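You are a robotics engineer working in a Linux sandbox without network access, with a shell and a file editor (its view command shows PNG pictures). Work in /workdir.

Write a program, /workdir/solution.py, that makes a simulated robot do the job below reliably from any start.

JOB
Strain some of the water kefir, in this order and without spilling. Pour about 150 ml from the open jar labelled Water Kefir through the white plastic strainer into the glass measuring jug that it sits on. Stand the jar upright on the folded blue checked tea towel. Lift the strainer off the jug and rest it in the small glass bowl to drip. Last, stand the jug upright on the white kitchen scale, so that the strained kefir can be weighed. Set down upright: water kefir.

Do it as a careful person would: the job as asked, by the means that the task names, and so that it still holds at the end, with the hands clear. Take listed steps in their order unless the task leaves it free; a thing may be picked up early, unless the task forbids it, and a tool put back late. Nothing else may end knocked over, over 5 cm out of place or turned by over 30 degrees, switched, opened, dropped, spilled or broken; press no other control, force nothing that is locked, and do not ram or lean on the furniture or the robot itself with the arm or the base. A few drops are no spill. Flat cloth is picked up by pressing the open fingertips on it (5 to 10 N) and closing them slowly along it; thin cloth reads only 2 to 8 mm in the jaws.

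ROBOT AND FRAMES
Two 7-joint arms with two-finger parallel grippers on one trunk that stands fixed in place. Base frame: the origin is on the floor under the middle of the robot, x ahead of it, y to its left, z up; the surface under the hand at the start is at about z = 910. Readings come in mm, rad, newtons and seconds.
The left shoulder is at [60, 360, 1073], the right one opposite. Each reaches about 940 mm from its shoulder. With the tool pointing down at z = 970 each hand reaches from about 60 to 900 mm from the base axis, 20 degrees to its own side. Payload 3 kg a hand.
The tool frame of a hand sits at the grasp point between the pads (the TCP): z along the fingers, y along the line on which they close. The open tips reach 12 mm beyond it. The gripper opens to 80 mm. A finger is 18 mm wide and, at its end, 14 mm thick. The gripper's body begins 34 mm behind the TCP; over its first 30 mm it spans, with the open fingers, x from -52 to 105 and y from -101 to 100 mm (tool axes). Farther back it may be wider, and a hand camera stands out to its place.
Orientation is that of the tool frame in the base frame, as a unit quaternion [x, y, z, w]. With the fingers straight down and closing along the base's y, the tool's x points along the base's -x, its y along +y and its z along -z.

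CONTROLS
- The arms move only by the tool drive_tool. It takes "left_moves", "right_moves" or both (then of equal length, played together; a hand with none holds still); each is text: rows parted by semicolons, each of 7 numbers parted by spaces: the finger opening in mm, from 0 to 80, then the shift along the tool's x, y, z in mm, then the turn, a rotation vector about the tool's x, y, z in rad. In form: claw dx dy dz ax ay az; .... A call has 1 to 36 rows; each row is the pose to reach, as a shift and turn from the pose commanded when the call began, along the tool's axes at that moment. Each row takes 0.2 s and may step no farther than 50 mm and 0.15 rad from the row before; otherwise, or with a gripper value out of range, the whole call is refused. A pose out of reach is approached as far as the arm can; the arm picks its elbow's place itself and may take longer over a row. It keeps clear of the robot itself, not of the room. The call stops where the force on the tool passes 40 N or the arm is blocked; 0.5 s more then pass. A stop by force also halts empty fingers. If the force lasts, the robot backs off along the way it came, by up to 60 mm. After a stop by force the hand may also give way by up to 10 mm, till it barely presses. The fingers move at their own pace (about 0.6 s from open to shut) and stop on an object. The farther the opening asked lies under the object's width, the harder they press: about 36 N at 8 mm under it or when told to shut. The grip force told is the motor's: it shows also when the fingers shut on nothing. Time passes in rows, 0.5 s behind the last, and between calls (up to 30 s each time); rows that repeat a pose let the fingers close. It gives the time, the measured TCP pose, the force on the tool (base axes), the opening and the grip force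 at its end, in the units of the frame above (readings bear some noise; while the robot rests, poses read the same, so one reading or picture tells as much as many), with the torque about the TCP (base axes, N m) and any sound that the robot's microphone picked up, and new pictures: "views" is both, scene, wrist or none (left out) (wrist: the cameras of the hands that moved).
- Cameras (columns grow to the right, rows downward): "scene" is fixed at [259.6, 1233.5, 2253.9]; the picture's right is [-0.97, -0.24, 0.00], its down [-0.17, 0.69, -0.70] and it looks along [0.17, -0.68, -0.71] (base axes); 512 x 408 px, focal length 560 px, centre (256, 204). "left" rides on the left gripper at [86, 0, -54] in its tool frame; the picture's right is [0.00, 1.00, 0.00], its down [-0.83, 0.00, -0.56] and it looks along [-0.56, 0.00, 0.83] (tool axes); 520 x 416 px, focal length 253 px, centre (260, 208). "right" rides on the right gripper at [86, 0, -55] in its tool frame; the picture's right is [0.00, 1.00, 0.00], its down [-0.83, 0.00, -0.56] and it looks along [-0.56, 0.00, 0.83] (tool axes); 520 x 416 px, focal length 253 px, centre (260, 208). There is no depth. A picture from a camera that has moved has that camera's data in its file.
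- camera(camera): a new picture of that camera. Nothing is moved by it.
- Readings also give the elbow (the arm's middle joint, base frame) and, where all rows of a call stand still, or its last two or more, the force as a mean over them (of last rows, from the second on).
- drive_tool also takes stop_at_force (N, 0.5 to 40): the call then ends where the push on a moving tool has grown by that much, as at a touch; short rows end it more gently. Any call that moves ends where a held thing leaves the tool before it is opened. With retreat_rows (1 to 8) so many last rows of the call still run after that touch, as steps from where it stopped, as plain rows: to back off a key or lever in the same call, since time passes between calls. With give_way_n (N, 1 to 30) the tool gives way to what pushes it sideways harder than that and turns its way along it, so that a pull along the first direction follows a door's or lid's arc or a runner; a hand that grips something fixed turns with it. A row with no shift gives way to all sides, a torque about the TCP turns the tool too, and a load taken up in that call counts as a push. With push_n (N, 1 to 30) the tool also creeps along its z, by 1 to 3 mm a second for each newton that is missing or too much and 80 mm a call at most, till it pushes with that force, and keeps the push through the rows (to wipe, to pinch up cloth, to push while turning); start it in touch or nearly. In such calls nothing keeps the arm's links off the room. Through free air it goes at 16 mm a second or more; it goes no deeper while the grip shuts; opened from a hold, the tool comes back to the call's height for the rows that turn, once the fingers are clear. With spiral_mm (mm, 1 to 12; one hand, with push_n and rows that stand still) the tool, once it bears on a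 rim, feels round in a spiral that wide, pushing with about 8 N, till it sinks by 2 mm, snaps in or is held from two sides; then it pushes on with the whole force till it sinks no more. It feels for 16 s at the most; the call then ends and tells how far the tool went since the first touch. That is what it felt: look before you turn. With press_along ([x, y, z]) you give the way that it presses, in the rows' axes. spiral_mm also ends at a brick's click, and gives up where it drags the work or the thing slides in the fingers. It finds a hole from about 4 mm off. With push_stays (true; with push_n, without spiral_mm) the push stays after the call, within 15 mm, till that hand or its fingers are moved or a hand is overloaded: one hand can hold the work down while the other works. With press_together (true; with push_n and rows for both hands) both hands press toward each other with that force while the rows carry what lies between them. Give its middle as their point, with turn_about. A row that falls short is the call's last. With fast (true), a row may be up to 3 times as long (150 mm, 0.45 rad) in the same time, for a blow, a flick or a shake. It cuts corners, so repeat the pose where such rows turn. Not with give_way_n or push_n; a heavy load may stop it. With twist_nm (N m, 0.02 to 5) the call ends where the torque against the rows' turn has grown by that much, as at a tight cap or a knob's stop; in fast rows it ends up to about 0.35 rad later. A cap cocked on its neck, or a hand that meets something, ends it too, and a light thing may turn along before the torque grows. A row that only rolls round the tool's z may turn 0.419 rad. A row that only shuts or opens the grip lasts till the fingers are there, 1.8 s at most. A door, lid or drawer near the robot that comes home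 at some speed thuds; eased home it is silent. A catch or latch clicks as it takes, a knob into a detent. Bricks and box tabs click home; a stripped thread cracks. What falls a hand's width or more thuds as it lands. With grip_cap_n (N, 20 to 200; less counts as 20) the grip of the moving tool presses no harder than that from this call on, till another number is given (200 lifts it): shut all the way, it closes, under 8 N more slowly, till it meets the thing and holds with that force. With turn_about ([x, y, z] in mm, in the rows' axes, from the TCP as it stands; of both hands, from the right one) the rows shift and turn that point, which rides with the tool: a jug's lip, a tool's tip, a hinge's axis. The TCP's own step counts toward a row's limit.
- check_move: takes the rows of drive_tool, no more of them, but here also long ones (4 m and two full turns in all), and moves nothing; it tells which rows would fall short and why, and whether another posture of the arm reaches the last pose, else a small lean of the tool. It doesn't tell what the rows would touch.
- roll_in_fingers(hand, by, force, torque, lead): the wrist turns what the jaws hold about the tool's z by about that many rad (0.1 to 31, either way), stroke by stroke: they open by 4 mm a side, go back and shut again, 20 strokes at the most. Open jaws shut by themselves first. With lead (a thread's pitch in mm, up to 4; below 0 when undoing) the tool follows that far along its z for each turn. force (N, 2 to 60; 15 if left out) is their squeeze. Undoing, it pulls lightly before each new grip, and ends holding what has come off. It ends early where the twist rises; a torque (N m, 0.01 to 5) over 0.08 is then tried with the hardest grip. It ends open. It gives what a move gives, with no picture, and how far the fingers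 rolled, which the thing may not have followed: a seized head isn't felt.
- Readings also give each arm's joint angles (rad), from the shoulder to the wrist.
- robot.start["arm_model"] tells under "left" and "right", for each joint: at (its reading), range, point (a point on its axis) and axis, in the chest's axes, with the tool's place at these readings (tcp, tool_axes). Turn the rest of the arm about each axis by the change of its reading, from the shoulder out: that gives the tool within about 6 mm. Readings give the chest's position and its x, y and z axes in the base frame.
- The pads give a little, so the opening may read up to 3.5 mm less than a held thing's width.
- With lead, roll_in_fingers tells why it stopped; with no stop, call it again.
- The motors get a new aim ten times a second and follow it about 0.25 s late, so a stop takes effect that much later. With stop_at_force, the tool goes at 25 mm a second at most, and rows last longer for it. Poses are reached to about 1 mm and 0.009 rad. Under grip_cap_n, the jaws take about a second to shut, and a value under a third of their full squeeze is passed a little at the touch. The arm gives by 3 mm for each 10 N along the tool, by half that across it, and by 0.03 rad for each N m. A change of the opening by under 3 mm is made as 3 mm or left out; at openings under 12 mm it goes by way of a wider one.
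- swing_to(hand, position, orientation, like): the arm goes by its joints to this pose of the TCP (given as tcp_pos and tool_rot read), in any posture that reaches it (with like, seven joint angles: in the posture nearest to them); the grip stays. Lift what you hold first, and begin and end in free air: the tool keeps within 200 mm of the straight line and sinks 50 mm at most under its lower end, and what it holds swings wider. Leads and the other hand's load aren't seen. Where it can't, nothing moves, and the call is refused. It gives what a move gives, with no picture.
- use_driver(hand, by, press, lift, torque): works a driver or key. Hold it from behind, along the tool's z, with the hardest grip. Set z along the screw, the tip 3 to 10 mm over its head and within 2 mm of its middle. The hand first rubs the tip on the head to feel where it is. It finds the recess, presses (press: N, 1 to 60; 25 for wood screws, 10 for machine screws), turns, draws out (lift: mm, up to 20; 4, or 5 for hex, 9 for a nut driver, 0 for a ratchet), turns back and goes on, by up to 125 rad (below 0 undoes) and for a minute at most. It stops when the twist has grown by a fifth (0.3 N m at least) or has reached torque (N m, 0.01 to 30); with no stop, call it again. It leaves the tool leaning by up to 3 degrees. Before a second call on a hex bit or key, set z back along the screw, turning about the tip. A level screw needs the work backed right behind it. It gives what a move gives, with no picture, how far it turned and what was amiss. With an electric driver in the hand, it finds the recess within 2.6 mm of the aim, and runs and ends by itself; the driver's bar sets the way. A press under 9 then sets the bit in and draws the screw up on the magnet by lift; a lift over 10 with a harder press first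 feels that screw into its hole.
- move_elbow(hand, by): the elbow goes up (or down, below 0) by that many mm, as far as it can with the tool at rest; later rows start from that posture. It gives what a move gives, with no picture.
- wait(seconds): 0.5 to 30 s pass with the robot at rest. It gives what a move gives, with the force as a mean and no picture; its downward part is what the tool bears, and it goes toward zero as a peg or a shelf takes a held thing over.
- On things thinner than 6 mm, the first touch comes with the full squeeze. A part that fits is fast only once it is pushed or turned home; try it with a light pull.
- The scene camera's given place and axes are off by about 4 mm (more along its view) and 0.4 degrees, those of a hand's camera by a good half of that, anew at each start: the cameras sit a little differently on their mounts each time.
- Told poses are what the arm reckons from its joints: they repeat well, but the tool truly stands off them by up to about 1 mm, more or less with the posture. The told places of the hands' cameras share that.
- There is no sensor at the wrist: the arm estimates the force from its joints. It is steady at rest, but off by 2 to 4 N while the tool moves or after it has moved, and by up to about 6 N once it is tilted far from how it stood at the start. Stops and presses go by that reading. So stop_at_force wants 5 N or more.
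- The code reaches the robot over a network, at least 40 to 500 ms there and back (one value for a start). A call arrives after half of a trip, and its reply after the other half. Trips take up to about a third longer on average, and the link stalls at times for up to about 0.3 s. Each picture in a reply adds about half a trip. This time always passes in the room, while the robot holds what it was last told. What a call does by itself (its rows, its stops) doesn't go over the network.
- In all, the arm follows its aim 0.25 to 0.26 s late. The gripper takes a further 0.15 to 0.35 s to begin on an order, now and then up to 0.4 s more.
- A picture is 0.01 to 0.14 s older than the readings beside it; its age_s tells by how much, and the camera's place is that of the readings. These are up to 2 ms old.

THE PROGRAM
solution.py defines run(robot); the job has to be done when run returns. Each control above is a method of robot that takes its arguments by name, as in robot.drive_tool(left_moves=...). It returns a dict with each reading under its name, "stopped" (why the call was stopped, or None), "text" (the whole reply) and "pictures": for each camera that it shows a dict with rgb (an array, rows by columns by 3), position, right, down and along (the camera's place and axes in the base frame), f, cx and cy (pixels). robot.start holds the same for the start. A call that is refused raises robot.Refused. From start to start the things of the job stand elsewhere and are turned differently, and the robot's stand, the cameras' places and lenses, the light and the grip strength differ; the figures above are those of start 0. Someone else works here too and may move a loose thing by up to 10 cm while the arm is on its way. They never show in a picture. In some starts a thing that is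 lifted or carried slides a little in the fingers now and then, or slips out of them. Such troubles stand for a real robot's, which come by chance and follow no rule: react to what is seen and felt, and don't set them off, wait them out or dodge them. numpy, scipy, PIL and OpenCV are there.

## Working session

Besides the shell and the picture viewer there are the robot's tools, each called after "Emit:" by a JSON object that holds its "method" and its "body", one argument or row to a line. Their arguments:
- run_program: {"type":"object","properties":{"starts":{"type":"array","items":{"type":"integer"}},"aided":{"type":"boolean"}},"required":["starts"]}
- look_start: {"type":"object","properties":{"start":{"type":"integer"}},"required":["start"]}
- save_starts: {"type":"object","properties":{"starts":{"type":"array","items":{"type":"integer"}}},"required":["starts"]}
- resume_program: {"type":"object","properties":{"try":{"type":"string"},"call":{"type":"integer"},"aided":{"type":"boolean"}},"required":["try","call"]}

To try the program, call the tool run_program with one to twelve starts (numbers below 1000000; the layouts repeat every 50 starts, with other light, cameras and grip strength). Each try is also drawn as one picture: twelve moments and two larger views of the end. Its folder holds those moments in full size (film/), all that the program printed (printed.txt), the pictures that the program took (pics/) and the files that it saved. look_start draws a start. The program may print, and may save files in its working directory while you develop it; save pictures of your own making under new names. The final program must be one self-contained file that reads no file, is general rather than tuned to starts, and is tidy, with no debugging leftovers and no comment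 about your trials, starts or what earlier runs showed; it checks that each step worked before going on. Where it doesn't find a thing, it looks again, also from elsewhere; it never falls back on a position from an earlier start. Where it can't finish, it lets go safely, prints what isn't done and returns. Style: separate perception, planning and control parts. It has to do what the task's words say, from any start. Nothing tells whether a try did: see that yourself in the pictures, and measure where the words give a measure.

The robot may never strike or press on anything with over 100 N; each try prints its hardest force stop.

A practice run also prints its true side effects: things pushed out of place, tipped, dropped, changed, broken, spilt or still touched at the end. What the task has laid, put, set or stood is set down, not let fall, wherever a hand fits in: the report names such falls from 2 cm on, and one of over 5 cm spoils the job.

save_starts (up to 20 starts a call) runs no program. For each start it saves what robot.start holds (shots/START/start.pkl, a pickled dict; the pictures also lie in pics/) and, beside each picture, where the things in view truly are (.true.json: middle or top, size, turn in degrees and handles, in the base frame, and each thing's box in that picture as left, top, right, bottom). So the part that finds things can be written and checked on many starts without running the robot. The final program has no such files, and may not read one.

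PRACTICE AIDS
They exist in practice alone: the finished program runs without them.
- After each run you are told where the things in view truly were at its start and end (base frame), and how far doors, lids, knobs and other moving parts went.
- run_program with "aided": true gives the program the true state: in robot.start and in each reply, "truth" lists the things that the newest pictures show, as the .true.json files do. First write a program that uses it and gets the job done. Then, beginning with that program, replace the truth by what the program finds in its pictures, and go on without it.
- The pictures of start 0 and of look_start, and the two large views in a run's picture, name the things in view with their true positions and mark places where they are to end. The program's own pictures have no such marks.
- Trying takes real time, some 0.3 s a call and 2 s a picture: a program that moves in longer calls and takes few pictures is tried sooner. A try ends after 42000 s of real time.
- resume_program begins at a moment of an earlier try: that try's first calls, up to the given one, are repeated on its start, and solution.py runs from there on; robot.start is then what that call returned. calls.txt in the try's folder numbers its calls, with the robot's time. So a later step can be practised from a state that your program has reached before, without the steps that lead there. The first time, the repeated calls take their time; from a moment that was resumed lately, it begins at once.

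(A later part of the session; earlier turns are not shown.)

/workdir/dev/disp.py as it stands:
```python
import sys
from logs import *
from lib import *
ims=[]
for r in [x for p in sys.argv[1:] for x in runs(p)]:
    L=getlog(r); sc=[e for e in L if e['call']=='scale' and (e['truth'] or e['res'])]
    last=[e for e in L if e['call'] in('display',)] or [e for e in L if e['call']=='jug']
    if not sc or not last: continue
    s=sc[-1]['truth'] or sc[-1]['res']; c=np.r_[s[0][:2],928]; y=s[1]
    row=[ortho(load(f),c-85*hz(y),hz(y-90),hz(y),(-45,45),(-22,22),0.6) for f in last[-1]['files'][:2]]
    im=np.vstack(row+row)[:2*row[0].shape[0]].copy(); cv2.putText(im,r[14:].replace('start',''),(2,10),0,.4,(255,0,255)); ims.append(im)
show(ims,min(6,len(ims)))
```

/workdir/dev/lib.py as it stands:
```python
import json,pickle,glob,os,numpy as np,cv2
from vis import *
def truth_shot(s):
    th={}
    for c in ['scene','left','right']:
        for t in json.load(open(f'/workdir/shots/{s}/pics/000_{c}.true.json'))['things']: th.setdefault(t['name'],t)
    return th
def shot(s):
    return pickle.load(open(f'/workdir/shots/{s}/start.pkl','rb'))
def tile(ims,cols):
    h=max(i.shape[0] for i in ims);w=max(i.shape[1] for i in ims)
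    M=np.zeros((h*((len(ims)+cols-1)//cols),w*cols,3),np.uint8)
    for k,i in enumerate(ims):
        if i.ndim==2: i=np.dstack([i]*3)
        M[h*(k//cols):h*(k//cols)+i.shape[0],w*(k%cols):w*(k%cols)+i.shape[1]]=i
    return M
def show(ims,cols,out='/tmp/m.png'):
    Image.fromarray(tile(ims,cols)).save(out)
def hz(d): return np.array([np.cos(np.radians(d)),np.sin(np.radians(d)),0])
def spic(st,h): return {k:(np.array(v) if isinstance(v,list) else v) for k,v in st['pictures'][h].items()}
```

Emit:
{"method": "run_program", "body": {
  "starts": [4,6,13,16,23,27],
  "aided": true
}}

```text
start 4: the program ran to its end; ended at 308 s after 227 calls; force stops 0; side effects: none; picture: runs/019_start4/film.png
truly, at the start (base frame, mm): water kefir jar middle [396.0, 27.0, 994.0], turned 76.0 degrees; glass measuring jug middle [708.0, -36.0, 958.0], turned 60.0 degrees; folded tea towel middle [330.0, -243.0, 918.0], turned 156.0 degrees; white plastic strainer middle [741.0, -85.0, 996.0], turned -40.0 degrees; small glass bowl middle [601.0, 336.0, 939.0], turned -132.0 degrees; kitchen scale pan top [370.0, 228.0, 928.0], turned 0.0 degrees; cotton string middle [692.0, -224.0, 911.0]; white jar lid middle [890.0, 310.0, 1073.0], turned -82.0 degrees; kitchen scale middle [370.0, 210.0, 919.0], turned 0.0 degrees; kitchen scale tare button middle [425.0, 124.0, 929.0], slid to -0.0 (shut 0.0, open 2.0); muslin jar cover middle [630.0, -390.0, 910.0], its own corners [[535.0, -328.0, 910.0], [568.0, -485.0, 910.0], [725.0, -452.0, 910.0], [692.0, -295.0, 910.0]], 100% lying open; dial middle [560.0, 590.0, 958.0], turned to 0.0 degrees (shut 0.0, open 355.0); kettle lid middle [771.0, 655.0, 1125.0], turned to -0.0 degrees (shut 0.0, open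 82.0)
truly, at the end (base frame, mm): water kefir jar middle [330.0, -241.0, 1011.0], turned 47.0 degrees; glass measuring jug middle [376.0, 244.0, 976.0], turned 62.0 degrees; folded tea towel middle [330.0, -243.0, 918.0], turned 156.0 degrees; white plastic strainer middle [621.0, 287.0, 964.0], turned -71.0 degrees; small glass bowl middle [601.0, 336.0, 939.0], turned -132.0 degrees; dial middle [560.0, 590.0, 958.0], turned to 0.0 degrees (shut 0.0, open 355.0); kitchen timer middle [560.0, 590.0, 927.0], turned -80.0 degrees
truly, parts that move: kitchen scale tare button slides from 0 (shut) to 2 (open) mm: -0 at the start, -0 to -0 on the way, -0 at the end; dial turns from 0 (shut) to 355 (open) degrees: 0 at the start, 0 to 0 on the way, 0 at the end; kettle lid turns from 0 (shut) to 82 (open) degrees: -0 at the start, -0 to -0 on the way, -0 at the end; kettle switch turns from 0 (shut) to 14 (open) degrees: 0 at the start, 0 to 0 on the way, 0 at the end
The jug holds about 147 ml. Done.

start 6: the program ran to its end; ended at 339 s after 270 calls; force stops 0; side effects: none; picture: runs/019_start6/film.png
truly, at the start (base frame, mm): water kefir jar middle [436.0, 45.0, 994.0], turned 103.0 degrees; glass measuring jug middle [658.0, 14.0, 958.0], turned 60.0 degrees; folded tea towel middle [279.0, -199.0, 918.0], turned 78.0 degrees; white plastic strainer middle [691.0, -35.0, 996.0], turned -40.0 degrees; small glass bowl middle [556.0, 342.0, 939.0], turned -106.0 degrees; kitchen scale pan top [320.0, 278.0, 928.0], turned 0.0 degrees; cotton string middle [642.0, -175.0, 911.0]; muslin jar cover middle [580.0, -340.0, 910.0], its own corners [[485.0, -278.0, 910.0], [518.0, -435.0, 910.0], [675.0, -402.0, 910.0], [642.0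, -245.0, 910.0]], 100% lying open; kitchen scale middle [320.0, 260.0, 919.0], turned 0.0 degrees; kitchen scale tare button middle [375.0, 174.0, 929.0], slid to -0.0 (shut 0.0, open 2.0)
truly, at the end (base frame, mm): water kefir jar middle [271.0, -200.0, 1011.0], turned 79.0 degrees; glass measuring jug middle [326.0, 290.0, 976.0], turned 53.0 degrees; folded tea towel middle [279.0, -199.0, 918.0], turned 78.0 degrees; white plastic strainer middle [575.0, 291.0, 964.0], turned -71.0 degrees; small glass bowl middle [556.0, 342.0, 939.0], turned -106.0 degrees; wooden spoon middle [270.0, -700.0, 918.0], turned -90.0 degrees
truly, parts that move: kitchen scale tare button slides from 0 (shut) to 2 (open) mm: -0 at the start, -0 to -0 on the way, -0 at the end; kettle lid turns from 0 (shut) to 82 (open) degrees: -0 at the start, -0 to -0 on the way, -0 at the end; dial turns from 0 (shut) to 355 (open) degrees: 0 at the start, 0 to 0 on the way, 0 at the end; kettle switch turns from 0 (shut) to 14 (open) degrees: 0 at the start, 0 to 0 on the way, 0 at the end
Setback: the jar slipped out of the fingers
The jug holds about 151 ml. Done.

start 13: the program ran to its end; ended at 339 s after 237 calls; force stops 0; side effects: none; picture: runs/019_start13/film.png
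truly, at the start (base frame, mm): water kefir jar middle [363.0, -19.0, 994.0], turned 22.0 degrees; glass measuring jug middle [758.0, 14.0, 958.0], turned 60.0 degrees; folded tea towel middle [392.0, -334.0, 918.0], turned -151.0 degrees; white plastic strainer middle [791.0, -35.0, 996.0], turned -40.0 degrees; small glass bowl middle [585.0, 347.0, 939.0], turned -77.0 degrees; kitchen scale pan top [420.0, 278.0, 928.0], turned 0.0 degrees; kitchen scale middle [420.0, 260.0, 919.0], turned 0.0 degrees; kitchen scale tare button middle [475.0, 174.0, 929.0], slid to -0.0 (shut 0.0, open 2.0)
truly, at the end (base frame, mm): water kefir jar middle [389.0, -338.0, 1011.0], turned 52.0 degrees; glass measuring jug middle [427.0, 293.0, 976.0], turned 55.0 degrees; folded tea towel middle [392.0, -334.0, 918.0], turned -151.0 degrees; white plastic strainer middle [605.0, 297.0, 964.0], turned -71.0 degrees; small glass bowl middle [585.0, 347.0, 939.0], turned -77.0 degrees; wooden spoon middle [370.0, -700.0, 918.0], turned -90.0 degrees
truly, parts that move: kitchen scale tare button slides from 0 (shut) to 2 (open) mm: -0 at the start, -0 to -0 on the way, -0 at the end; dial turns from 0 (shut) to 355 (open) degrees: 0 at the start, 0 to 0 on the way, 0 at the end; kettle switch turns from 0 (shut) to 14 (open) degrees: 0 at the start, 0 to 0 on the way, 0 at the end; kettle lid turns from 0 (shut) to 82 (open) degrees: -0 at the start, -0 to -0 on the way, -0 at the end
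The jug holds about 154 ml. Done.

start 16: the program ran to its end; ended at 394 s after 302 calls; force stops 0; side effects: spilled 8 ml or g; something was spilt; picture: runs/019_start16/film.png
truly, at the start (base frame, mm): water kefir jar middle [450.0, -109.0, 994.0], turned 86.0 degrees; glass measuring jug middle [658.0, 14.0, 958.0], turned 60.0 degrees; folded tea towel middle [287.0, -298.0, 918.0], turned 114.0 degrees; white plastic strainer middle [691.0, -35.0, 996.0], turned -40.0 degrees; small glass bowl middle [521.0, 338.0, 939.0], turned -36.0 degrees; kitchen scale pan top [320.0, 278.0, 928.0], turned 0.0 degrees; cotton string middle [642.0, -174.0, 911.0]; white jar lid middle [840.0, 360.0, 1073.0], turned -82.0 degrees; muslin jar cover middle [580.0, -340.0, 910.0], its own corners [[485.0, -278.0, 910.0], [518.0, -435.0, 910.0], [675.0, -402.0, 910.0], [642.0, -245.0, 910.0]], 100% lying open; kettle lid middle [721.0, 705.0, 1125.0], turned to -0.0 degrees (shut 0.0, open 82.0); dial middle [510.0, 640.0, 958.0], turned to 0.0 degrees (shut 0.0, open 355.0); kitchen scale middle [320.0, 260.0, 919.0], turned 0.0 degrees; kitchen scale tare button middle [375.0, 174.0, 929.0], slid to -0.0 (shut 0.0, open 2.0)
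truly, at the end (base frame, mm): water kefir jar middle [290.0, -302.0, 1011.0], turned 52.0 degrees; glass measuring jug middle [327.0, 295.0, 976.0], turned 59.0 degrees; folded tea towel middle [287.0, -298.0, 918.0], turned 114.0 degrees; white plastic strainer middle [526.0, 285.0, 958.0], turned -88.0 degrees; small glass bowl middle [522.0, 335.0, 939.0], turned -38.0 degrees; wooden spoon middle [270.0, -700.0, 918.0], turned -90.0 degrees
truly, parts that move: kettle lid turns from 0 (shut) to 82 (open) degrees: -0 at the start, -0 to -0 on the way, -0 at the end; dial turns from 0 (shut) to 355 (open) degrees: 0 at the start, 0 to 0 on the way, 0 at the end; kitchen scale tare button slides from 0 (shut) to 2 (open) mm: -0 at the start, -0 to -0 on the way, -0 at the end; kettle switch turns from 0 (shut) to 14 (open) degrees: 0 at the start, 0 to 0 on the way, 0 at the end
Setback: the jar has slid in the fingers
Setback: the jug slipped out of the fingers
Setback: the right hand was held up: stopped in row 1 (right hand): the arm was blocked (upper arm on something outside); the commanded pose is now the measured one
The jug holds about 151 ml. Done.

start 23: the program ran to its end; ended at 407 s after 314 calls; force stops 0; side effects: none; picture: runs/019_start23/film.png
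truly, at the start (base frame, mm): water kefir jar middle [344.0, -26.0, 994.0], turned 157.0 degrees; glass measuring jug middle [758.0, -36.0, 958.0], turned 60.0 degrees; folded tea towel middle [370.0, -473.0, 918.0], turned -169.0 degrees; white plastic strainer middle [791.0, -85.0, 996.0], turned -40.0 degrees; small glass bowl middle [671.0, 255.0, 939.0], turned 138.0 degrees; kitchen scale pan top [420.0, 228.0, 928.0], turned 0.0 degrees; kitchen scale middle [420.0, 210.0, 919.0], turned 0.0 degrees; kitchen scale tare button middle [475.0, 124.0, 929.0], slid to -0.0 (shut 0.0, open 2.0); cotton string middle [742.0, -225.0, 911.0]; muslin jar cover middle [680.0, -390.0, 910.0], its own corners [[585.0, -328.0, 910.0], [618.0, -485.0, 910.0], [775.0, -452.0, 910.0], [742.0, -295.0, 910.0]], 100% lying open
truly, at the end (base frame, mm): water kefir jar middle [374.0, -478.0, 1011.0], turned 142.0 degrees; glass measuring jug middle [427.0, 241.0, 976.0], turned 60.0 degrees; folded tea towel middle [370.0, -473.0, 918.0], turned -169.0 degrees; white plastic strainer middle [681.0, 199.0, 964.0], turned -82.0 degrees; small glass bowl middle [671.0, 255.0, 939.0], turned 138.0 degrees
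truly, parts that move: kitchen scale tare button slides from 0 (shut) to 2 (open) mm: -0 at the start, -0 to -0 on the way, -0 at the end; dial turns from 0 (shut) to 355 (open) degrees: 0 at the start, 0 to 0 on the way, 0 at the end; kettle lid turns from 0 (shut) to 82 (open) degrees: -0 at the start, -0 to -0 on the way, -0 at the end; kettle switch turns from 0 (shut) to 14 (open) degrees: 0 at the start, 0 to 0 on the way, 0 at the end
The jug holds about 144 ml. Done.

start 27: the program ran to its end; ended at 314 s after 231 calls; force stops 0; side effects: none; picture: runs/019_start27/film.png
truly, at the start (base frame, mm): water kefir jar middle [404.0, -75.0, 994.0], turned -73.0 degrees; glass measuring jug middle [708.0, -86.0, 958.0], turned 60.0 degrees; folded tea towel middle [377.0, -296.0, 918.0], turned -110.0 degrees; white plastic strainer middle [741.0, -135.0, 996.0], turned -40.0 degrees; small glass bowl middle [732.0, 220.0, 939.0], turned -30.0 degrees; kitchen scale pan top [370.0, 178.0, 928.0], turned 0.0 degrees; kitchen scale tare button middle [425.0, 74.0, 929.0], slid to -0.0 (shut 0.0, open 2.0); kitchen scale middle [370.0, 160.0, 919.0], turned 0.0 degrees; white jar lid middle [890.0, 260.0, 1073.0], turned -82.0 degrees
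truly, at the end (base frame, mm): water kefir jar middle [373.0, -292.0, 1011.0], turned -101.0 degrees; glass measuring jug middle [371.0, 194.0, 976.0], turned 61.0 degrees; folded tea towel middle [376.0, -296.0, 918.0], turned -110.0 degrees; white plastic strainer middle [694.0, 172.0, 964.0], turned -130.0 degrees; small glass bowl middle [732.0, 220.0, 939.0], turned -30.0 degrees; dial middle [560.0, 540.0, 958.0], turned to 0.0 degrees (shut 0.0, open 355.0); kitchen timer middle [560.0, 540.0, 927.0], turned -80.0 degrees
truly, parts that move: kitchen scale tare button slides from 0 (shut) to 2 (open) mm: -0 at the start, -0 to -0 on the way, -0 at the end; kettle lid turns from 0 (shut) to 82 (open) degrees: -0 at the start, -0 to -0 on the way, -0 at the end; dial turns from 0 (shut) to 355 (open) degrees: 0 at the start, 0 to 0 on the way, 0 at the end; kettle switch turns from 0 (shut) to 14 (open) degrees: 0 at the start, 0 to 0 on the way, 0 at the end
The jug holds about 144 ml. Done.
```

```bash
cd /workdir/dev; export OMP_NUM_THREADS=1; python3 logs.py '019_start16' | cut -c1-420; python3 ev.py all '019*'; python3 disp.py '019*'
```

```text
019_start16
 jar 28 survey (array([0.1, 2.8]), 1078, '', 0.65) 005_left
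 strainer 28 survey (array([0.6, 1.9]), 1013, 358, np.float64(0.71)) 005_left
 bowl 28 survey (array([1.1, 2.5]), 969, '', 0.55) 005_left
 towel 28 survey (array([-1.2,  3.4]), 927, '', np.float64(0.84)) 005_left
 scale 28 survey (array([1.7, 1.8]), 928, 0, np.float64(0.9)) 005_left
 strainer 39 locate (array([-0.6,  1.4]), 1013, 359, np.float64(0.85)) 040_right
 jar 44 locate (array([-0.8,  0.5]), 1078, '', 0.78) 048_right
 jar 48 confirm (array([1. , 0.6]), 1078, '', 0.55) 054_right
 note 58 closed jar [54.9 -0.  57.6] 78.0 0 061_right
 strainer 65 confirm (array([1.2, 1.3]), 1013, 358, np.float64(0.51)) 067_right
 note 75 propped jar [55.5  0.7 58.5] 78.0 0 073_right
 L0/53 L0/56 L0/58 L0/60 L0/62 L0/65 L0/67 L0/69 L0/71 L78/74 L61/66 L70/66 L70/66 L141/70 L141/70 L141/70 L151/70 L151/70 L151/70 note 121 back jar [60.  -0.1 64.8] 77.5 1 123_right
 note 130 over jar [60.  -0.1 64.8] 77.5 1 131_right
 stop 142 stopped in row 17 (right hand): the force on the tool changed by as much as was 
 towel 158 locate (array([-2.1,  2.1]), 927, '', np.float64(0.83)) 145_right
 jar 164 locate (array([-0.8,  1. ]), 1078, '', 0.64) 153_right
 jar 168 confirm (array([-0.3,  0.4]), 1078, '', 0.4) 159_right
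 note 179 closed jar [50.1 -1.  62.9] 78.0 0 165_right
 towel 194 watch (array([-2. , -1.8]), 927, '', np.float64(0.58)) 180_left
 note 194 over jar [49.8 -0.5 62.3] 78.0 0 181_right
 stop 199 stopped in row 20 (right hand): the force on the tool changed by as much as was 
 jar 214 locate (array([-0.8,  0.5]), 1095, '', 0.64) 192_right
 bowl 221 locate (array([-0.3,  2.5]), 969, '', 0.84) 199_left
 strainer 228 locate (array([1.4, 1.6]), 1013, 359, np.float64(0.86)) 212_left
 strainer 231 confirm (array([1.3, 1.8]), 1013, 359, np.float64(0.66)) 218_left
 note 238 closed strainer [31.4  0.8  3.1] 19.2 0 222_left
 bowl 251 watch (array([-1.5,  0.1]), 969, '', 0.42) 230_right
 note 254 over strainer [28.   0.6  9.1] 19.0 6 232_left
 strainer 275 locate (array([-0.2,  1.7]), 976, 359, np.float64(0.83)) 244_left
 scale 281 locate (array([1.4, 1.5]), 928, 0, np.float64(0.91)) 251_left
 jug 291 locate (array([1.1, 1.9]), 1006, '', np.float64(0.87)) 261_right
 jug 293 confirm (array([-3.9,  2.2]), 1006, '', np.float64(0.71)) 266_right
 note 300 closed jug [-15.1 -48.2  29.1] 6.8 0 270_right
 stop 306 stopped in row 12 (right hand): the held thing left the tool; the commanded pose
 scale 319 locate (array([1.5, 1.6]), 928, 0, np.float64(0.91)) 282_left
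 jug 330 locate (array([1.6, 2.5]), 1006, '', np.float64(0.68)) 295_right
 jug 333 confirm (array([-0.7,  1.1]), 1006, '', np.float64(0.79)) 300_right
 note 340 closed jug [-16.2 -49.2  23.6] 6.2 0 305_right
 scale 358 watch (array([ 0.6, -3.1]), 928, 0, np.float64(0.63)) 316_left
 note 358 over jug [-16.8 -47.9  24.7] 6.0 3 317_right
 stop 362 stopped in row 16 (right hand): the force on the tool changed by as much as was 
 stop 374 stopped in row 1 (right hand): the arm was blocked (upper arm on something outsi
 jug 390 locate (array([-3.5, -0.8]), 1024, '', np.float64(0.75)) 337_right
bowl locate 6 bias [ 0.7 -0.2] err 2.1/2.6 yaw -0..0 score 0.60/0.80 badz 0 []
bowl survey 6 bias [ 1.5 -0. ] err 2.3/3.1 yaw -0..0 score 0.48/0.50 badz 0 []
bowl watch 6 bias [-0.6 -1.6] err 2.5/8.3 yaw -0..0 score 0.35/0.41 badz 0 []
jar confirm 8 bias [-0.9 -0.2] err 3.6/8.6 yaw -0..0 score 0.30/0.49 badz 0 []
jar locate 17 bias [-0.8  0.5] err 3.7/234.4 yaw -0..0 score 0.03/0.65 badz 2 [('019_23', 52, 230), ('019_23', 98, 234)]
jar survey 8 bias [1.  1.3] err 3.7/393.1 yaw -0..0 score 0.36/0.64 badz 0 [('019_23', 30, 369), ('019_23', 84, 393)]
jug confirm 7 bias [-1.7  1.1] err 3.8/4.6 yaw -2..7 score 0.70/0.73 badz 0 []
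jug locate 13 bias [-0.3 -1.9] err 4.1/7.7 yaw -165..117 score 0.61/0.77 badz 0 []
scale locate 7 bias [ 1.  -0.2] err 2.0/2.5 yaw -0..0 score 0.86/0.90 badz 0 []
scale survey 6 bias [ 0.9 -0.9] err 2.6/3.4 yaw -0..0 score 0.74/0.79 badz 0 []
scale watch 6 bias [-1.4  0.3] err 3.0/4.2 yaw -1..0 score 0.58/0.62 badz 0 []
strainer confirm 12 bias [-0.8  0.1] err 2.7/8.5 yaw -2..-0 score 0.40/0.52 badz 0 []
strainer locate 19 bias [-0.5  0.2] err 1.9/5.5 yaw -1..1 score 0.71/0.81 badz 0 []
strainer survey 6 bias [-0.2  0.8] err 3.2/4.7 yaw -2..-0 score 0.54/0.70 badz 0 []
towel locate 1 bias [-2.1  2.1] err 3.0/3.0 yaw 1..1 score 0.83/0.83 badz 0 []
towel survey 6 bias [-1.2 -1.2] err 3.5/8.2 yaw -1..0 score 0.79/0.84 badz 0 []
towel watch 6 bias [-2.4  2.4] err 4.3/8.4 yaw -0..1 score 0.45/0.50 badz 0 []
```

View /tmp/m.png

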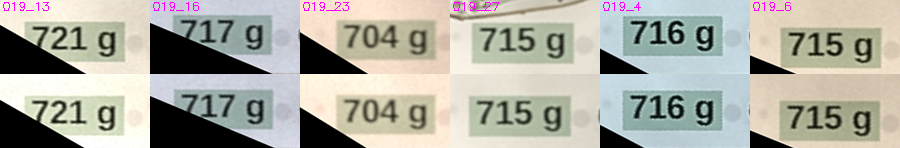

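View /workdir/runs/019_start16/film.png

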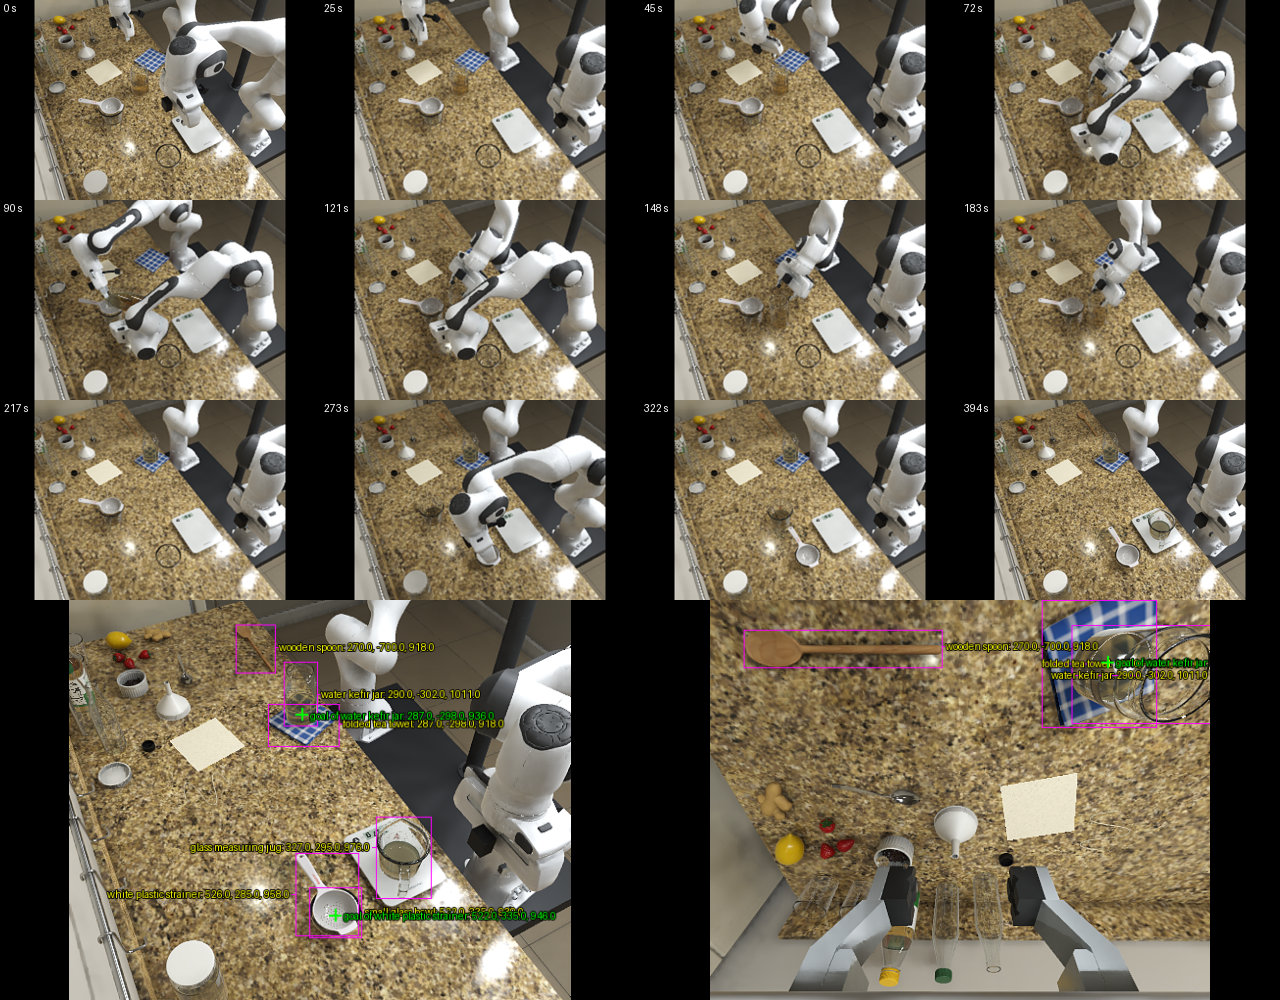

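```bash
cd /workdir/dev; ls; wc -l src/*; cat src/d_control.py
```

```text
base.py
disp.py
e1.py
e2.py
e3.py
e4.py
e5.py
e6.py
e7.py
e8.py
e9.py
ev.py
final.py
fit.py
k.txt
lev.py
lib.py
logs.py
lv.py
mk.sh
mkx.py
mock.py
mock_stubs.py
mont.py
plot.py
simpour.py
src
sub.py
t1.py
t10.py
t11.py
t12.py
t13.py
t14.py
t15.py
t16.py
t17.py
t18.py
t19.py
t2.py
t20.py
t21.py
t22.py
t23.py
t3.py
t4.py
t5.py
t6.py
t7.py
t8.py
t9.py
table.py
table2.py
variants.txt
vis.py
wx.py
x_harness.py
xj.py
   88 src/a_common.py
  153 src/b2_things.py
  206 src/b_perception.py
  270 src/c_planning.py
  544 src/d_control.py
   69 src/z_harness.py
 1330 total

# ======================================================================================
# Control
# ======================================================================================

class Setback(Exception):
    """A step didn't work out; it may be tried again."""


# The opening with which a thing is approached, and the widths between which it reads in the jaws.
Jaws = namedtuple("Jaws", "opening least most")
JAWS = {"jar": Jaws(80.0, 72.0, 79.6), "strainer": Jaws(48.0, 14.0, 28.0), "jug": Jaws(40.0, 2.0, 10.0)}
END_PLACES = {"jar": ("towel", 40.0), "strainer": ("bowl", 16.0), "jug": ("scale", 45.0)}   # and how near
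MOVED = 16.0                                       # a thing seen this far off its place has been moved


class Hand:
    """One arm with its gripper and camera. It notes in `things` where it leaves what it held."""

    def __init__(self, robot, side, things):
        self.robot, self.side, self.things = robot, side, things
        self.natural_posture = [float(angle) for angle in robot.start[side + "_joint angles"]]
        self.opening = 80.0
        self.engaged = False                       # the fingers may be round something
        self.load = None                           # the name of the thing in the jaws
        self.grip = self.grip_width = None         # the pose and the opening with which it was taken
        self.haven = None                          # a pose at which it can be set down safely
        self._read(robot.start)
        self.pose = self.measured

    def _read(self, reply):
        self.time = reply["t"]
        self.width = reply[self.side + "_width"]
        self.measured = Pose(np.array(reply[self.side + "_tcp_pos"], float),
                             Rotation.from_quat(reply[self.side + "_tool_rot"]).as_matrix())

    def _rows(self, poses):
        rows = [[self.opening, *(self.pose.rot.T @ (pose.pos - self.pose.pos)),
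                 *Rotation.from_matrix(self.pose.rot.T @ pose.rot).as_rotvec()] for pose in poses]
        return {self.side + "_moves": "; ".join(" ".join(f"{v:.4f}" for v in row) for row in rows)}

    def _part_with_load(self):
        name, self.load = self.load, None
        self.opening = JAWS[name].opening
        thing, spin = self.things[name], self.pose.rot @ self.grip.rot.T
        self.things[name] = Found(self.pose.pos + spin @ (thing.pos - self.grip.pos),
                                  thing.yaw + azimuth_of(spin[:, 0]), thing.score)
        return name

    def can_reach(self, poses):
        return "fall short" not in self.robot.check_move(**self._rows(poses))["text"]

    def first_reachable(self, ways, purpose, poses):
        for way in ways:
            if self.can_reach(poses(way)):
                return way
        raise Setback(f"the {self.side} hand finds no way to {purpose}")

    def follow(self, poses, **options):
        """Go through these poses, one a row. True if stop_at_force ended the move."""
        for first in range(0, len(poses), 36):
            part = poses[first:first + 36]
            reply = self.robot.drive_tool(**self._rows(part), **options)
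            self._read(reply)
            stopped = reply["stopped"]
            short = np.linalg.norm(self.measured.pos - part[-1].pos) > 12.0
            self.pose = self.measured if stopped or short else part[-1]
            if self.load and ("left the tool" in (stopped or "") or self.width < JAWS[self.load].least):
                raise Setback(f"the {self._part_with_load()} slipped out of the fingers")
            if stopped and "stop_at_force" in options:
                return True
            if stopped or short:
                raise Setback(f"the {self.side} hand was held up: {stopped or 'out of reach'}")
        return False

    def move(self, *goals, speed=220.0, rest=0):
        """Go through the goals in straight lines, easing in and out; speed is the top one in mm/s."""
        poses, start = [], self.pose
        for goal in goals:
            spin = Rotation.from_matrix(start.rot.T @ goal.rot).magnitude()
            length = max(np.linalg.norm(goal.pos - start.pos), 320.0 * spin)
            count = max(1, int(np.ceil(length * np.pi / 2 / (ROW_SECONDS * speed))))
            poses += [between(start, goal, (1 - np.cos(np.pi * (row + 1) / count)) / 2) for row in range(count)]
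            start = goal
        self.follow(poses + [start] * rest)

    def feel_towards(self, goal, step, force):
        """Go straight to the goal in rows of `step` mm; True if a touch ended that."""
        count = max(1, int(np.ceil(np.linalg.norm(goal.pos - self.pose.pos) / step)))
        return self.follow([between(self.pose, goal, (row + 1) / count) for row in range(count)], stop_at_force=force)

    def reach_in(self, goal):
        self.engaged = True
        if self.feel_towards(goal, 5.0, 12.0):
            raise Setback(f"the {self.side} hand met something on its way")

    def grasp(self, name):
        self.opening = 0.0
        self.follow([self.pose] * 5)
        if not JAWS[name].least <= self.width <= JAWS[name].most:
            self.opening = JAWS[name].opening
            raise Setback(f"the jaws read {self.width:.0f} mm, which isn't the {name}")
        self.load, self.grip, self.grip_width, self.haven = name, self.pose, self.width, self.pose

    def is_forced_open(self):
        return self.width > self.grip_width + 0.7

    def path_to(self, goal, obstacles, sag=0.0):
        return carry_path(self.pose, goal, feet_in_hand(self.load, self.things[self.load], self.grip), obstacles, sag)

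    def set_down(self, place):
        """Lower the load until it stands, which is at about this pose, and let go of it."""
        light = self.load == "strainer"            # too light to be felt as it comes to rest
        if not self.feel_towards(shifted(place, (0.0 if light else -10.0) * UP), 1.5, 6.0) and not light:
            raise Setback(f"nothing bears the {self.load} where it should stand")
        self._part_with_load()
        self.follow([self.pose] * 5)

    def put_back(self):
        if self.load:
            above = shifted(self.haven, HOVER * UP)
            if distance(self.pose.pos, above.pos) > 10.0:
                z = max(self.pose.pos[2], above.pos[2]) + 10.0
                self.move(Pose(at_height(self.pose.pos, z), self.pose.rot), Pose(at_height(above.pos, z), above.rot),
                          speed=120.0)
            self.set_down(self.haven)

    def let_down(self):
        """Set the load down right where it is."""
        if self.load:
            over_counter = self.things[self.load].pos[2] - COUNTER - HEIGHTS[self.load]
            self.set_down(Pose(at_height(self.pose.pos, self.grip.pos[2] - over_counter), self.pose.rot))

    def withdraw(self):
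        """Open, slide the fingers off whatever is between them and rise into free air."""
        if self.engaged:
            self.engaged = False
            self.follow([self.pose] * 4)
            self.move(backed_off(self.pose, 45.0), speed=50.0)
        if self.pose.pos[2] < FREE_HEIGHT - 10.0:
            ways = list(ways_up(self.side, self.pose))
            self.move(*next((way for way in ways if self.can_reach(way)), ways[-1]))

    def park(self):
        """Go aside, if possible in the arm's natural posture."""
        if self.load:
            raise Setback(f"the {self.side} hand still holds the {self.load}")
        self.withdraw()
        goal = park_pose(self.side)
        if np.linalg.norm(goal.pos - self.pose.pos) > 5.0:
            try:
                self._read(self.robot.swing_to(hand=self.side, position=goal.pos.tolist(), like=self.natural_posture,
                                               orientation=Rotation.from_matrix(goal.rot).as_quat().tolist()))
                self.pose = self.measured
            except self.robot.Refused:
                self.move(goal)

    def look(self):
        return View(self.robot.camera(camera=self.side)["pictures"][self.side])

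    def look_from(self, poses):
        views = []
        for pose in poses:
            self.move(pose, rest=1)
            views.append(self.look())
        return views


class Job:
    """The steps. Each looks for its things anew, so that it can be begun again after a setback."""

    def __init__(self, robot):
        self.robot = robot
        self.things = {}
        self.left, self.right = Hand(robot, "left", self.things), Hand(robot, "right", self.things)
        self.survey_shifts = cycle((0.0, 60.0, -50.0))
        self.first_sag = None                      # of the jar's rim, when the fingers had just shut
        self.empty_jug = None                      # a side view from before the pour
        self.poured = 0.0
        self.brim = None                           # the tilt at which the jar runs over

    def other(self, hand):
        return self.left if hand is self.right else self.right

    def obstacles(self, *names):
        return [circle for name in names for circle in footprint(name, self.things[name])]

    # ---- Looking ------------------------------------------------------------------------

    def survey(self, names=("jar", "strainer", "bowl", "towel", "scale")):
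        """Look over the whole counter, and from other places too while something is missing."""
        views = []
        for shift in islice(self.survey_shifts, 3):
            for hand in (self.left, self.right):
                self.other(hand).park()
                hand.withdraw()
                views += hand.look_from(pose for pose in survey_poses(hand.side, shift) if hand.can_reach([pose]))
            found = {name: find(name, views, WORK_AREA) for name in names}
            self.things.update({name: thing for name, thing in found.items() if thing})
            names = [name for name in names if not found[name]]
            if not names:
                return
        raise Setback("can't find the " + ", the ".join(names))

    def close_look(self, name, hand):
        """Two views down on where a thing was last seen, by this hand or else by the other."""
        for looker in (hand, self.other(hand)):
            self.other(looker).park()
            looker.withdraw()
            for poses in close_views(looker.side, self.things[name].pos, SEARCHES[name].range):
                if looker.can_reach(poses):
                    views = looker.look_from(poses)
                    self.other(hand).park()
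                    return views
        raise Setback(f"neither hand can get a close look at the {name}")

    def locate(self, name, hand):
        """Find a thing from close by, wherever it is by now, and return it with those views."""
        for _ in range(4):
            expected = self.things[name].pos
            views = self.close_look(name, hand)
            found = find(name, views, area_around(expected, 120.0))
            if not found:
                self.survey([name])
                continue
            self.things[name] = found
            if distance(found.pos, expected) < 25.0:
                return found, views
        raise Setback(f"can't make out the {name}")

    def confirm(self, name, hand):
        """The thing as the hand sees it now, if it is still about where it was."""
        known = self.things[name]
        found = find(name, [hand.look()], area_around(known.pos, 30.0), [known.pos[2]])
        if not found or distance(found.pos, known.pos) > MOVED:
            raise Setback(f"the {name} isn't where it was")
        return found

    def has_moved(self, name, carrier, back, height):
        """Let the free hand see whether the place for a carried thing has been moved, and where to."""
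        watcher, known = self.other(carrier), self.things[name]
        ways = watch_poses(watcher.side, known.pos, back, height, [carrier.pose, backed_off(carrier.pose, 80.0)])
        for poses in islice(filter(watcher.can_reach, ways), 3):
            found = find(name, watcher.look_from(poses), area_around(known.pos, 120.0))
            if found:
                moved = distance(found.pos, known.pos) > MOVED
                self.things[name] = found if moved else known
                return moved
        return False

    # ---- Bringing a thing to its end place ------------------------------------------------

    def hover_over(self, name, carrier, fly, back, height):
        """Let fly(place) bring the load over the place, again if that has been moved. Returns its result."""
        for _ in range(3):
            pose = fly(self.things[name])
            if not self.has_moved(name, carrier, back, height):
                return pose
        raise Setback(f"the {name} keeps moving")

    def is_placed(self, name):
        thing, (place, near) = self.things.get(name), END_PLACES[name]
        return (thing is not None and distance(thing.pos, self.things[place].pos) < near
                and abs(thing.pos[2] - SEARCHES[name].heights[-1]) < 12.0)

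    def bring(self, name, hand, carry):
        """Carry a thing to its end place, unless it is there already, and see that it is there."""
        if hand.load or not self.is_placed(name):
            carry(hand)
        self.locate(name, hand)
        if not self.is_placed(name):
            raise Setback(f"the {name} doesn't sit well on the {END_PLACES[name][0]}")

    # ---- The jar ------------------------------------------------------------------------

    def pick_jar(self, azimuth, onward=()):
        hand = self.right
        rim = self.locate("jar", hand)[0].pos
        azimuth = hand.first_reachable(around(azimuth, 120.0), "take the jar",
                                       lambda way: [*neck_approach(rim, way), *onward])
        hover, short, grip = neck_approach(rim, azimuth)
        hand.opening = JAWS["jar"].opening
        hand.move(hover, rest=1)
        self.confirm("jar", hand)
        hand.reach_in(short)
        view = hand.look()
        neck = find_neck(view, rim)
        if neck.score < LEAST_NECK_SCORE or distance(neck.pos, rim) > 10.0:
            raise Setback("the jar's neck isn't before the fingers")
        lag = hand.pose.pos - hand.measured.pos
        across = short.rot[:, 1]
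        correction = lag + (neck_off_centre(view, neck.pos, hand.measured) - lag @ across) * across
        short, grip = shifted(short, correction), shifted(grip, correction)
        hand.move(short, grip, speed=30.0)
        hand.grasp("jar")
        self.first_sag = rim_sag(hand.look(), rim_in_grip(hand.measured))
        hand.move(shifted(grip, 28.0 * UP), speed=35.0)
        self.check_jar_grip()

    def check_jar_grip(self):
        """The neck is short, so a jar that has slid is to be set down and taken anew."""
        sag = rim_sag(self.right.look(), rim_in_grip(self.right.measured))
        if sag is not None and sag - (self.first_sag or 0.0) > 4.5:
            raise Setback("the jar has slid in the fingers")

    def jar_path(self, goal):
        return self.right.path_to(goal, self.obstacles("jug", "strainer", "bowl"))

    def plan_pour(self):
        strainer, views = self.locate("strainer", self.right)
        rim = strainer.pos - STRAINER_ABOVE_RIM * UP
        self.things["jug"] = Found(rim, find_jug_handle(views, rim), strainer.score)
        for plan in pours(strainer.pos, self.obstacles("jug", "strainer", "bowl", "scale", "towel")):
            if self.right.can_reach(plan.tipping(0.0, LAST_TILT, 20.0)) and self.left.can_reach(plan.prop_approach):
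                return plan
        raise Setback("there is no way to pour that both hands reach")

    def level(self, plan):
        return read_level(self.left.look(), self.empty_jug, plan.strainer)

    def calm_level(self, plan):
        readings = []
        for seconds in (1.5, 0.5, 0.5):
            self.robot.wait(seconds=seconds)
            readings.append(self.level(plan))
        return float(np.median(readings))

    def has_enough(self):
        return self.poured > TARGET_ML - CLOSE_ENOUGH_ML

    def tip_until_seen(self, plan, tilt):
        """Tip the jar on from this tilt until kefir shows in the jug, then back. Returns the tilts, one a row."""
        holder = self.right
        times, tilts = [holder.time], [tilt]
        while True:
            enough = self.level(plan) > 1.2 * self.poured or tilts[-1] >= LAST_TILT
            goal = tilts[-1] - TILT_BACK if enough else min(tilts[-1] + TILT_STEP, LAST_TILT)
            holder.follow([plan.holder((tilts[-1] + goal) / 2), plan.holder(goal)])
            times += [holder.time - 2 * ROW_SECONDS, holder.time]
            tilts += [tilts[-1], goal]
            if enough:
                return list(np.interp(np.arange(times[0], times[-1] + ROW_SECONDS, ROW_SECONDS), times, tilts))

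    def dose(self, plan):
        """Pour a first part, learn from it at which tilt the jar runs over, and dip it for the rest."""
        holder, tilts = self.right, [FIRST_TILT]
        try:
            holder.follow(plan.tipping(0.0, FIRST_TILT, 3.0))
            for _ in range(6):
                if self.has_enough() or max(tilts) >= LAST_TILT:
                    break
                if self.brim is None:
                    tilts += self.tip_until_seen(plan, tilts[-1])
                else:
                    tilts = dip(tilts[-1], self.brim, TARGET_ML - self.poured)
                    holder.follow([plan.holder(tilt) for tilt in tilts])
                gained = max(self.calm_level(plan) - self.poured, 0.0)
                self.poured += gained
                if self.poured > 0.0:
                    self.brim = brim_after(tilts, max(gained, 2.0))
        finally:
            holder.follow(plan.tipping(plan.tilt_of(holder.pose), 0.0, 3.0))

    def pour(self):
        if self.has_enough():
            return
        holder, prop = self.right, self.left
        plan = self.plan_pour()
        self.pick_jar(plan.grip_azimuth, plan.tipping(0.0, LAST_TILT, 20.0))
        holder.move(*self.jar_path(plan.holder(0.0)), speed=140.0)
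        self.confirm("strainer", holder)
        holder.haven = neck_grip(at_height(plan.rim, COUNTER + JAR_HEIGHT), plan.grip_azimuth)
        prop.opening = 0.0
        prop.move(*plan.prop_approach[:2])
        self.check_jar_grip()
        prop.engaged = True
        prop.move(plan.prop_approach[2], speed=30.0, rest=1)
        if self.empty_jug:
            self.poured = self.calm_level(plan)
        else:
            self.empty_jug = prop.look()
        self.dose(plan)
        prop.withdraw()

    def carry_jar(self, hand):
        def fly(towel):
            rim = towel.pos + JAR_HEIGHT * UP
            azimuth = hand.first_reachable(
                around(azimuth_of(hand.pose.rot[:, 2]), 165.0), "stand the jar on the towel",
                lambda way: self.jar_path(neck_grip(rim - 10.0 * UP, way)) + [backed_off(neck_grip(rim, way), 130.0)])
            place = neck_grip(rim, azimuth)
            hand.move(*self.jar_path(place)[:2], shifted(place, HOVER * UP), speed=140.0)
            return place

        if hand.load:
            self.check_jar_grip()
        else:
            self.locate("towel", hand)
            self.pick_jar(0.0)
        hand.set_down(self.hover_over("towel", hand, fly, 600.0, 450.0))

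    # ---- The strainer -------------------------------------------------------------------

    def pick_strainer(self, hand, hold):
        strainer = self.things["strainer"]
        look, near, grip = approach(handle_grip(strainer.pos, strainer.yaw, hold))
        hand.opening = JAWS["strainer"].opening
        hand.move(look, rest=1)
        self.confirm("strainer", hand)
        hand.move(near, speed=120.0)
        hand.reach_in(grip)
        hand.grasp("strainer")

    def strainer_hold(self, hand):
        """The first way in which this hand reaches the strainer's handle, or None."""
        strainer, _ = self.locate("strainer", hand)
        for hold in CARRYING_HOLDS:
            grip = handle_grip(strainer.pos, strainer.yaw, hold)
            if hand.can_reach([*approach(grip), shifted(grip, 42.0 * UP)]):
                return hold
        return None

    def swing_handle(self, hand, towards):
        """Turn the strainer in the jug, so that the other hand reaches its handle."""
        strainer, _ = self.locate("strainer", hand)
        hold, angle = hand.first_reachable(
            handle_swings(strainer, towards), "turn the strainer",
            lambda way: approach(swing_path(strainer, *way)[0]) + swing_path(strainer, *way)
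            + approach(swing_path(strainer, *way)[-1])[::-1])
        self.pick_strainer(hand, hold)
        path = swing_path(strainer, hold, angle)
        hand.move(shifted(path[0], 5.0 * UP), speed=30.0)
        hand.follow([shifted(pose, 5.0 * UP) for pose in path])
        hand.haven = path[-1]
        hand.set_down(path[-1])

    def carry_strainer(self, hand):
        def fly(bowl):
            top = bowl.pos + STRAINER_ABOVE_RIM * UP
            yaw = hand.first_reachable(
                handle_yaws_in_bowl(bowl.pos, self.obstacles("jug", "scale", "jar")), "rest the strainer in the bowl",
                lambda way: [handle_grip(top + 125.0 * UP, way, hold), *approach(handle_grip(top, way, hold))[::-1]])
            hand.move(handle_grip(top + 125.0 * UP, yaw, hold), speed=180.0)
            return handle_grip(top, yaw, hold)

        if distance(self.things["strainer"].pos, self.things["bowl"].pos) > BOWL_RADIUS + STRAINER_RADIUS:
            self.locate("bowl", hand)
        for _ in range(4):
            hold = self.strainer_hold(hand)
            if hold:
                break
            self.swing_handle(self.other(hand), outwards(hand.side, self.things["strainer"].pos) + 180.0)
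        else:
            raise Setback("the strainer's handle is out of reach")
        self.pick_strainer(hand, hold)
        hand.move(shifted(hand.pose, 42.0 * UP), speed=40.0)
        hand.move(backed_off(hand.pose, 25.0), speed=80.0)
        place = self.hover_over("bowl", hand, fly, 290.0, 280.0)
        hand.move(shifted(place, 25.0 * UP), speed=80.0)
        hand.set_down(place)

    # ---- The jug ------------------------------------------------------------------------

    def pick_jug(self, hand):
        """Pinch the jug's wall and lift it. Returns the azimuth and the sense of the pinch."""
        jug, _ = self.locate("jug", hand)
        pinch = hand.first_reachable(rim_grips(hand.side, jug), "take the jug",
                                     lambda way: approach(rim_grip(jug.pos, *way)))
        look, near, grip = approach(rim_grip(jug.pos, *pinch))
        hand.opening = JAWS["jug"].opening
        hand.move(look, rest=1)
        self.confirm("jug", hand)
        hand.move(near, speed=120.0)
        hand.reach_in(grip)
        hand.grasp("jug")
        hand.move(shifted(grip, 28.0 * UP), speed=35.0)
        if hand.is_forced_open():
            raise Setback("the jug has slid in the fingers")
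        return pinch

    def carry_jug(self, hand):
        """A jug that slides is caught by its thick rim and hangs lower. That is felt for at the scale's edge."""
        obstacles = self.obstacles("strainer", "jar")

        def sag():
            return SLID_JUG_SAG if hand.is_forced_open() else 0.0

        def fly(scale):
            rim = pan_of(scale) + JUG_HEIGHT * UP
            place = hand.first_reachable(
                [rim_grip(rim, azimuth + spin, sense) for spin in jug_spins(rim, self.things["jug"].yaw, obstacles)],
                "stand the jug on the scale", lambda way: hand.path_to(way, obstacles) + [backed_off(way, 140.0)])
            for short in (200.0, 165.0, 130.0, 0.0):
                start, end, _ = hand.path_to(place, obstacles, sag())
                if distance(start.pos, end.pos) > short:
                    hand.move(start, between(start, end, 1.0 - short / distance(start.pos, end.pos)), speed=140.0)
            hand.move(shifted(place, (HOVER + sag()) * UP), speed=100.0)
            return place

        self.locate("scale", self.other(hand))
        azimuth, sense = self.pick_jug(hand)
        hand.set_down(self.hover_over("scale", hand, fly, 330.0, 400.0))

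    # ---- Setbacks -----------------------------------------------------------------------

    def try_to(self, action):
        try:
            action()
            return True
        except (Setback, self.robot.Refused) as why:
            print("Setback:", why)
            return False

    def clear_hands(self):
        """Set down whatever is held, if possible at the last place known to be safe, and park both hands."""
        done = []
        for hand in sorted((self.left, self.right), key=lambda hand: hand.load is not None):
            if not self.try_to(hand.put_back):
                self.try_to(hand.let_down)
            done.append(self.try_to(hand.park) or self.try_to(hand.park))
        return all(done)

    def attempt(self, step):
        for _ in range(6):
            if self.try_to(step):
                return True
            if not self.clear_hands():
                break
        return False


def run(robot):
    job = Job(robot)
    steps = [("find the things", job.survey),
             ("pour the kefir through the strainer", job.pour),
             ("stand the jar on the towel", lambda: job.bring("jar", job.right, job.carry_jar)),
             ("rest the strainer in the bowl", lambda: job.bring("strainer", job.left, job.carry_strainer)),
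             ("stand the jug on the scale", lambda: job.bring("jug", job.right, job.carry_jug))]
    not_done = [name for name, _ in dropwhile(lambda step: job.attempt(step[1]), steps)]
    if not job.clear_hands():
        not_done.append("take the hands clear")
    if abs(job.poured - TARGET_ML) > 0.2 * TARGET_ML:
        not_done.append(f"get about {TARGET_ML:.0f} ml into the jug")
    print(f"The jug holds about {job.poured:.0f} ml.", "Not done: " + "; ".join(not_done) if not_done else "Done.")
```

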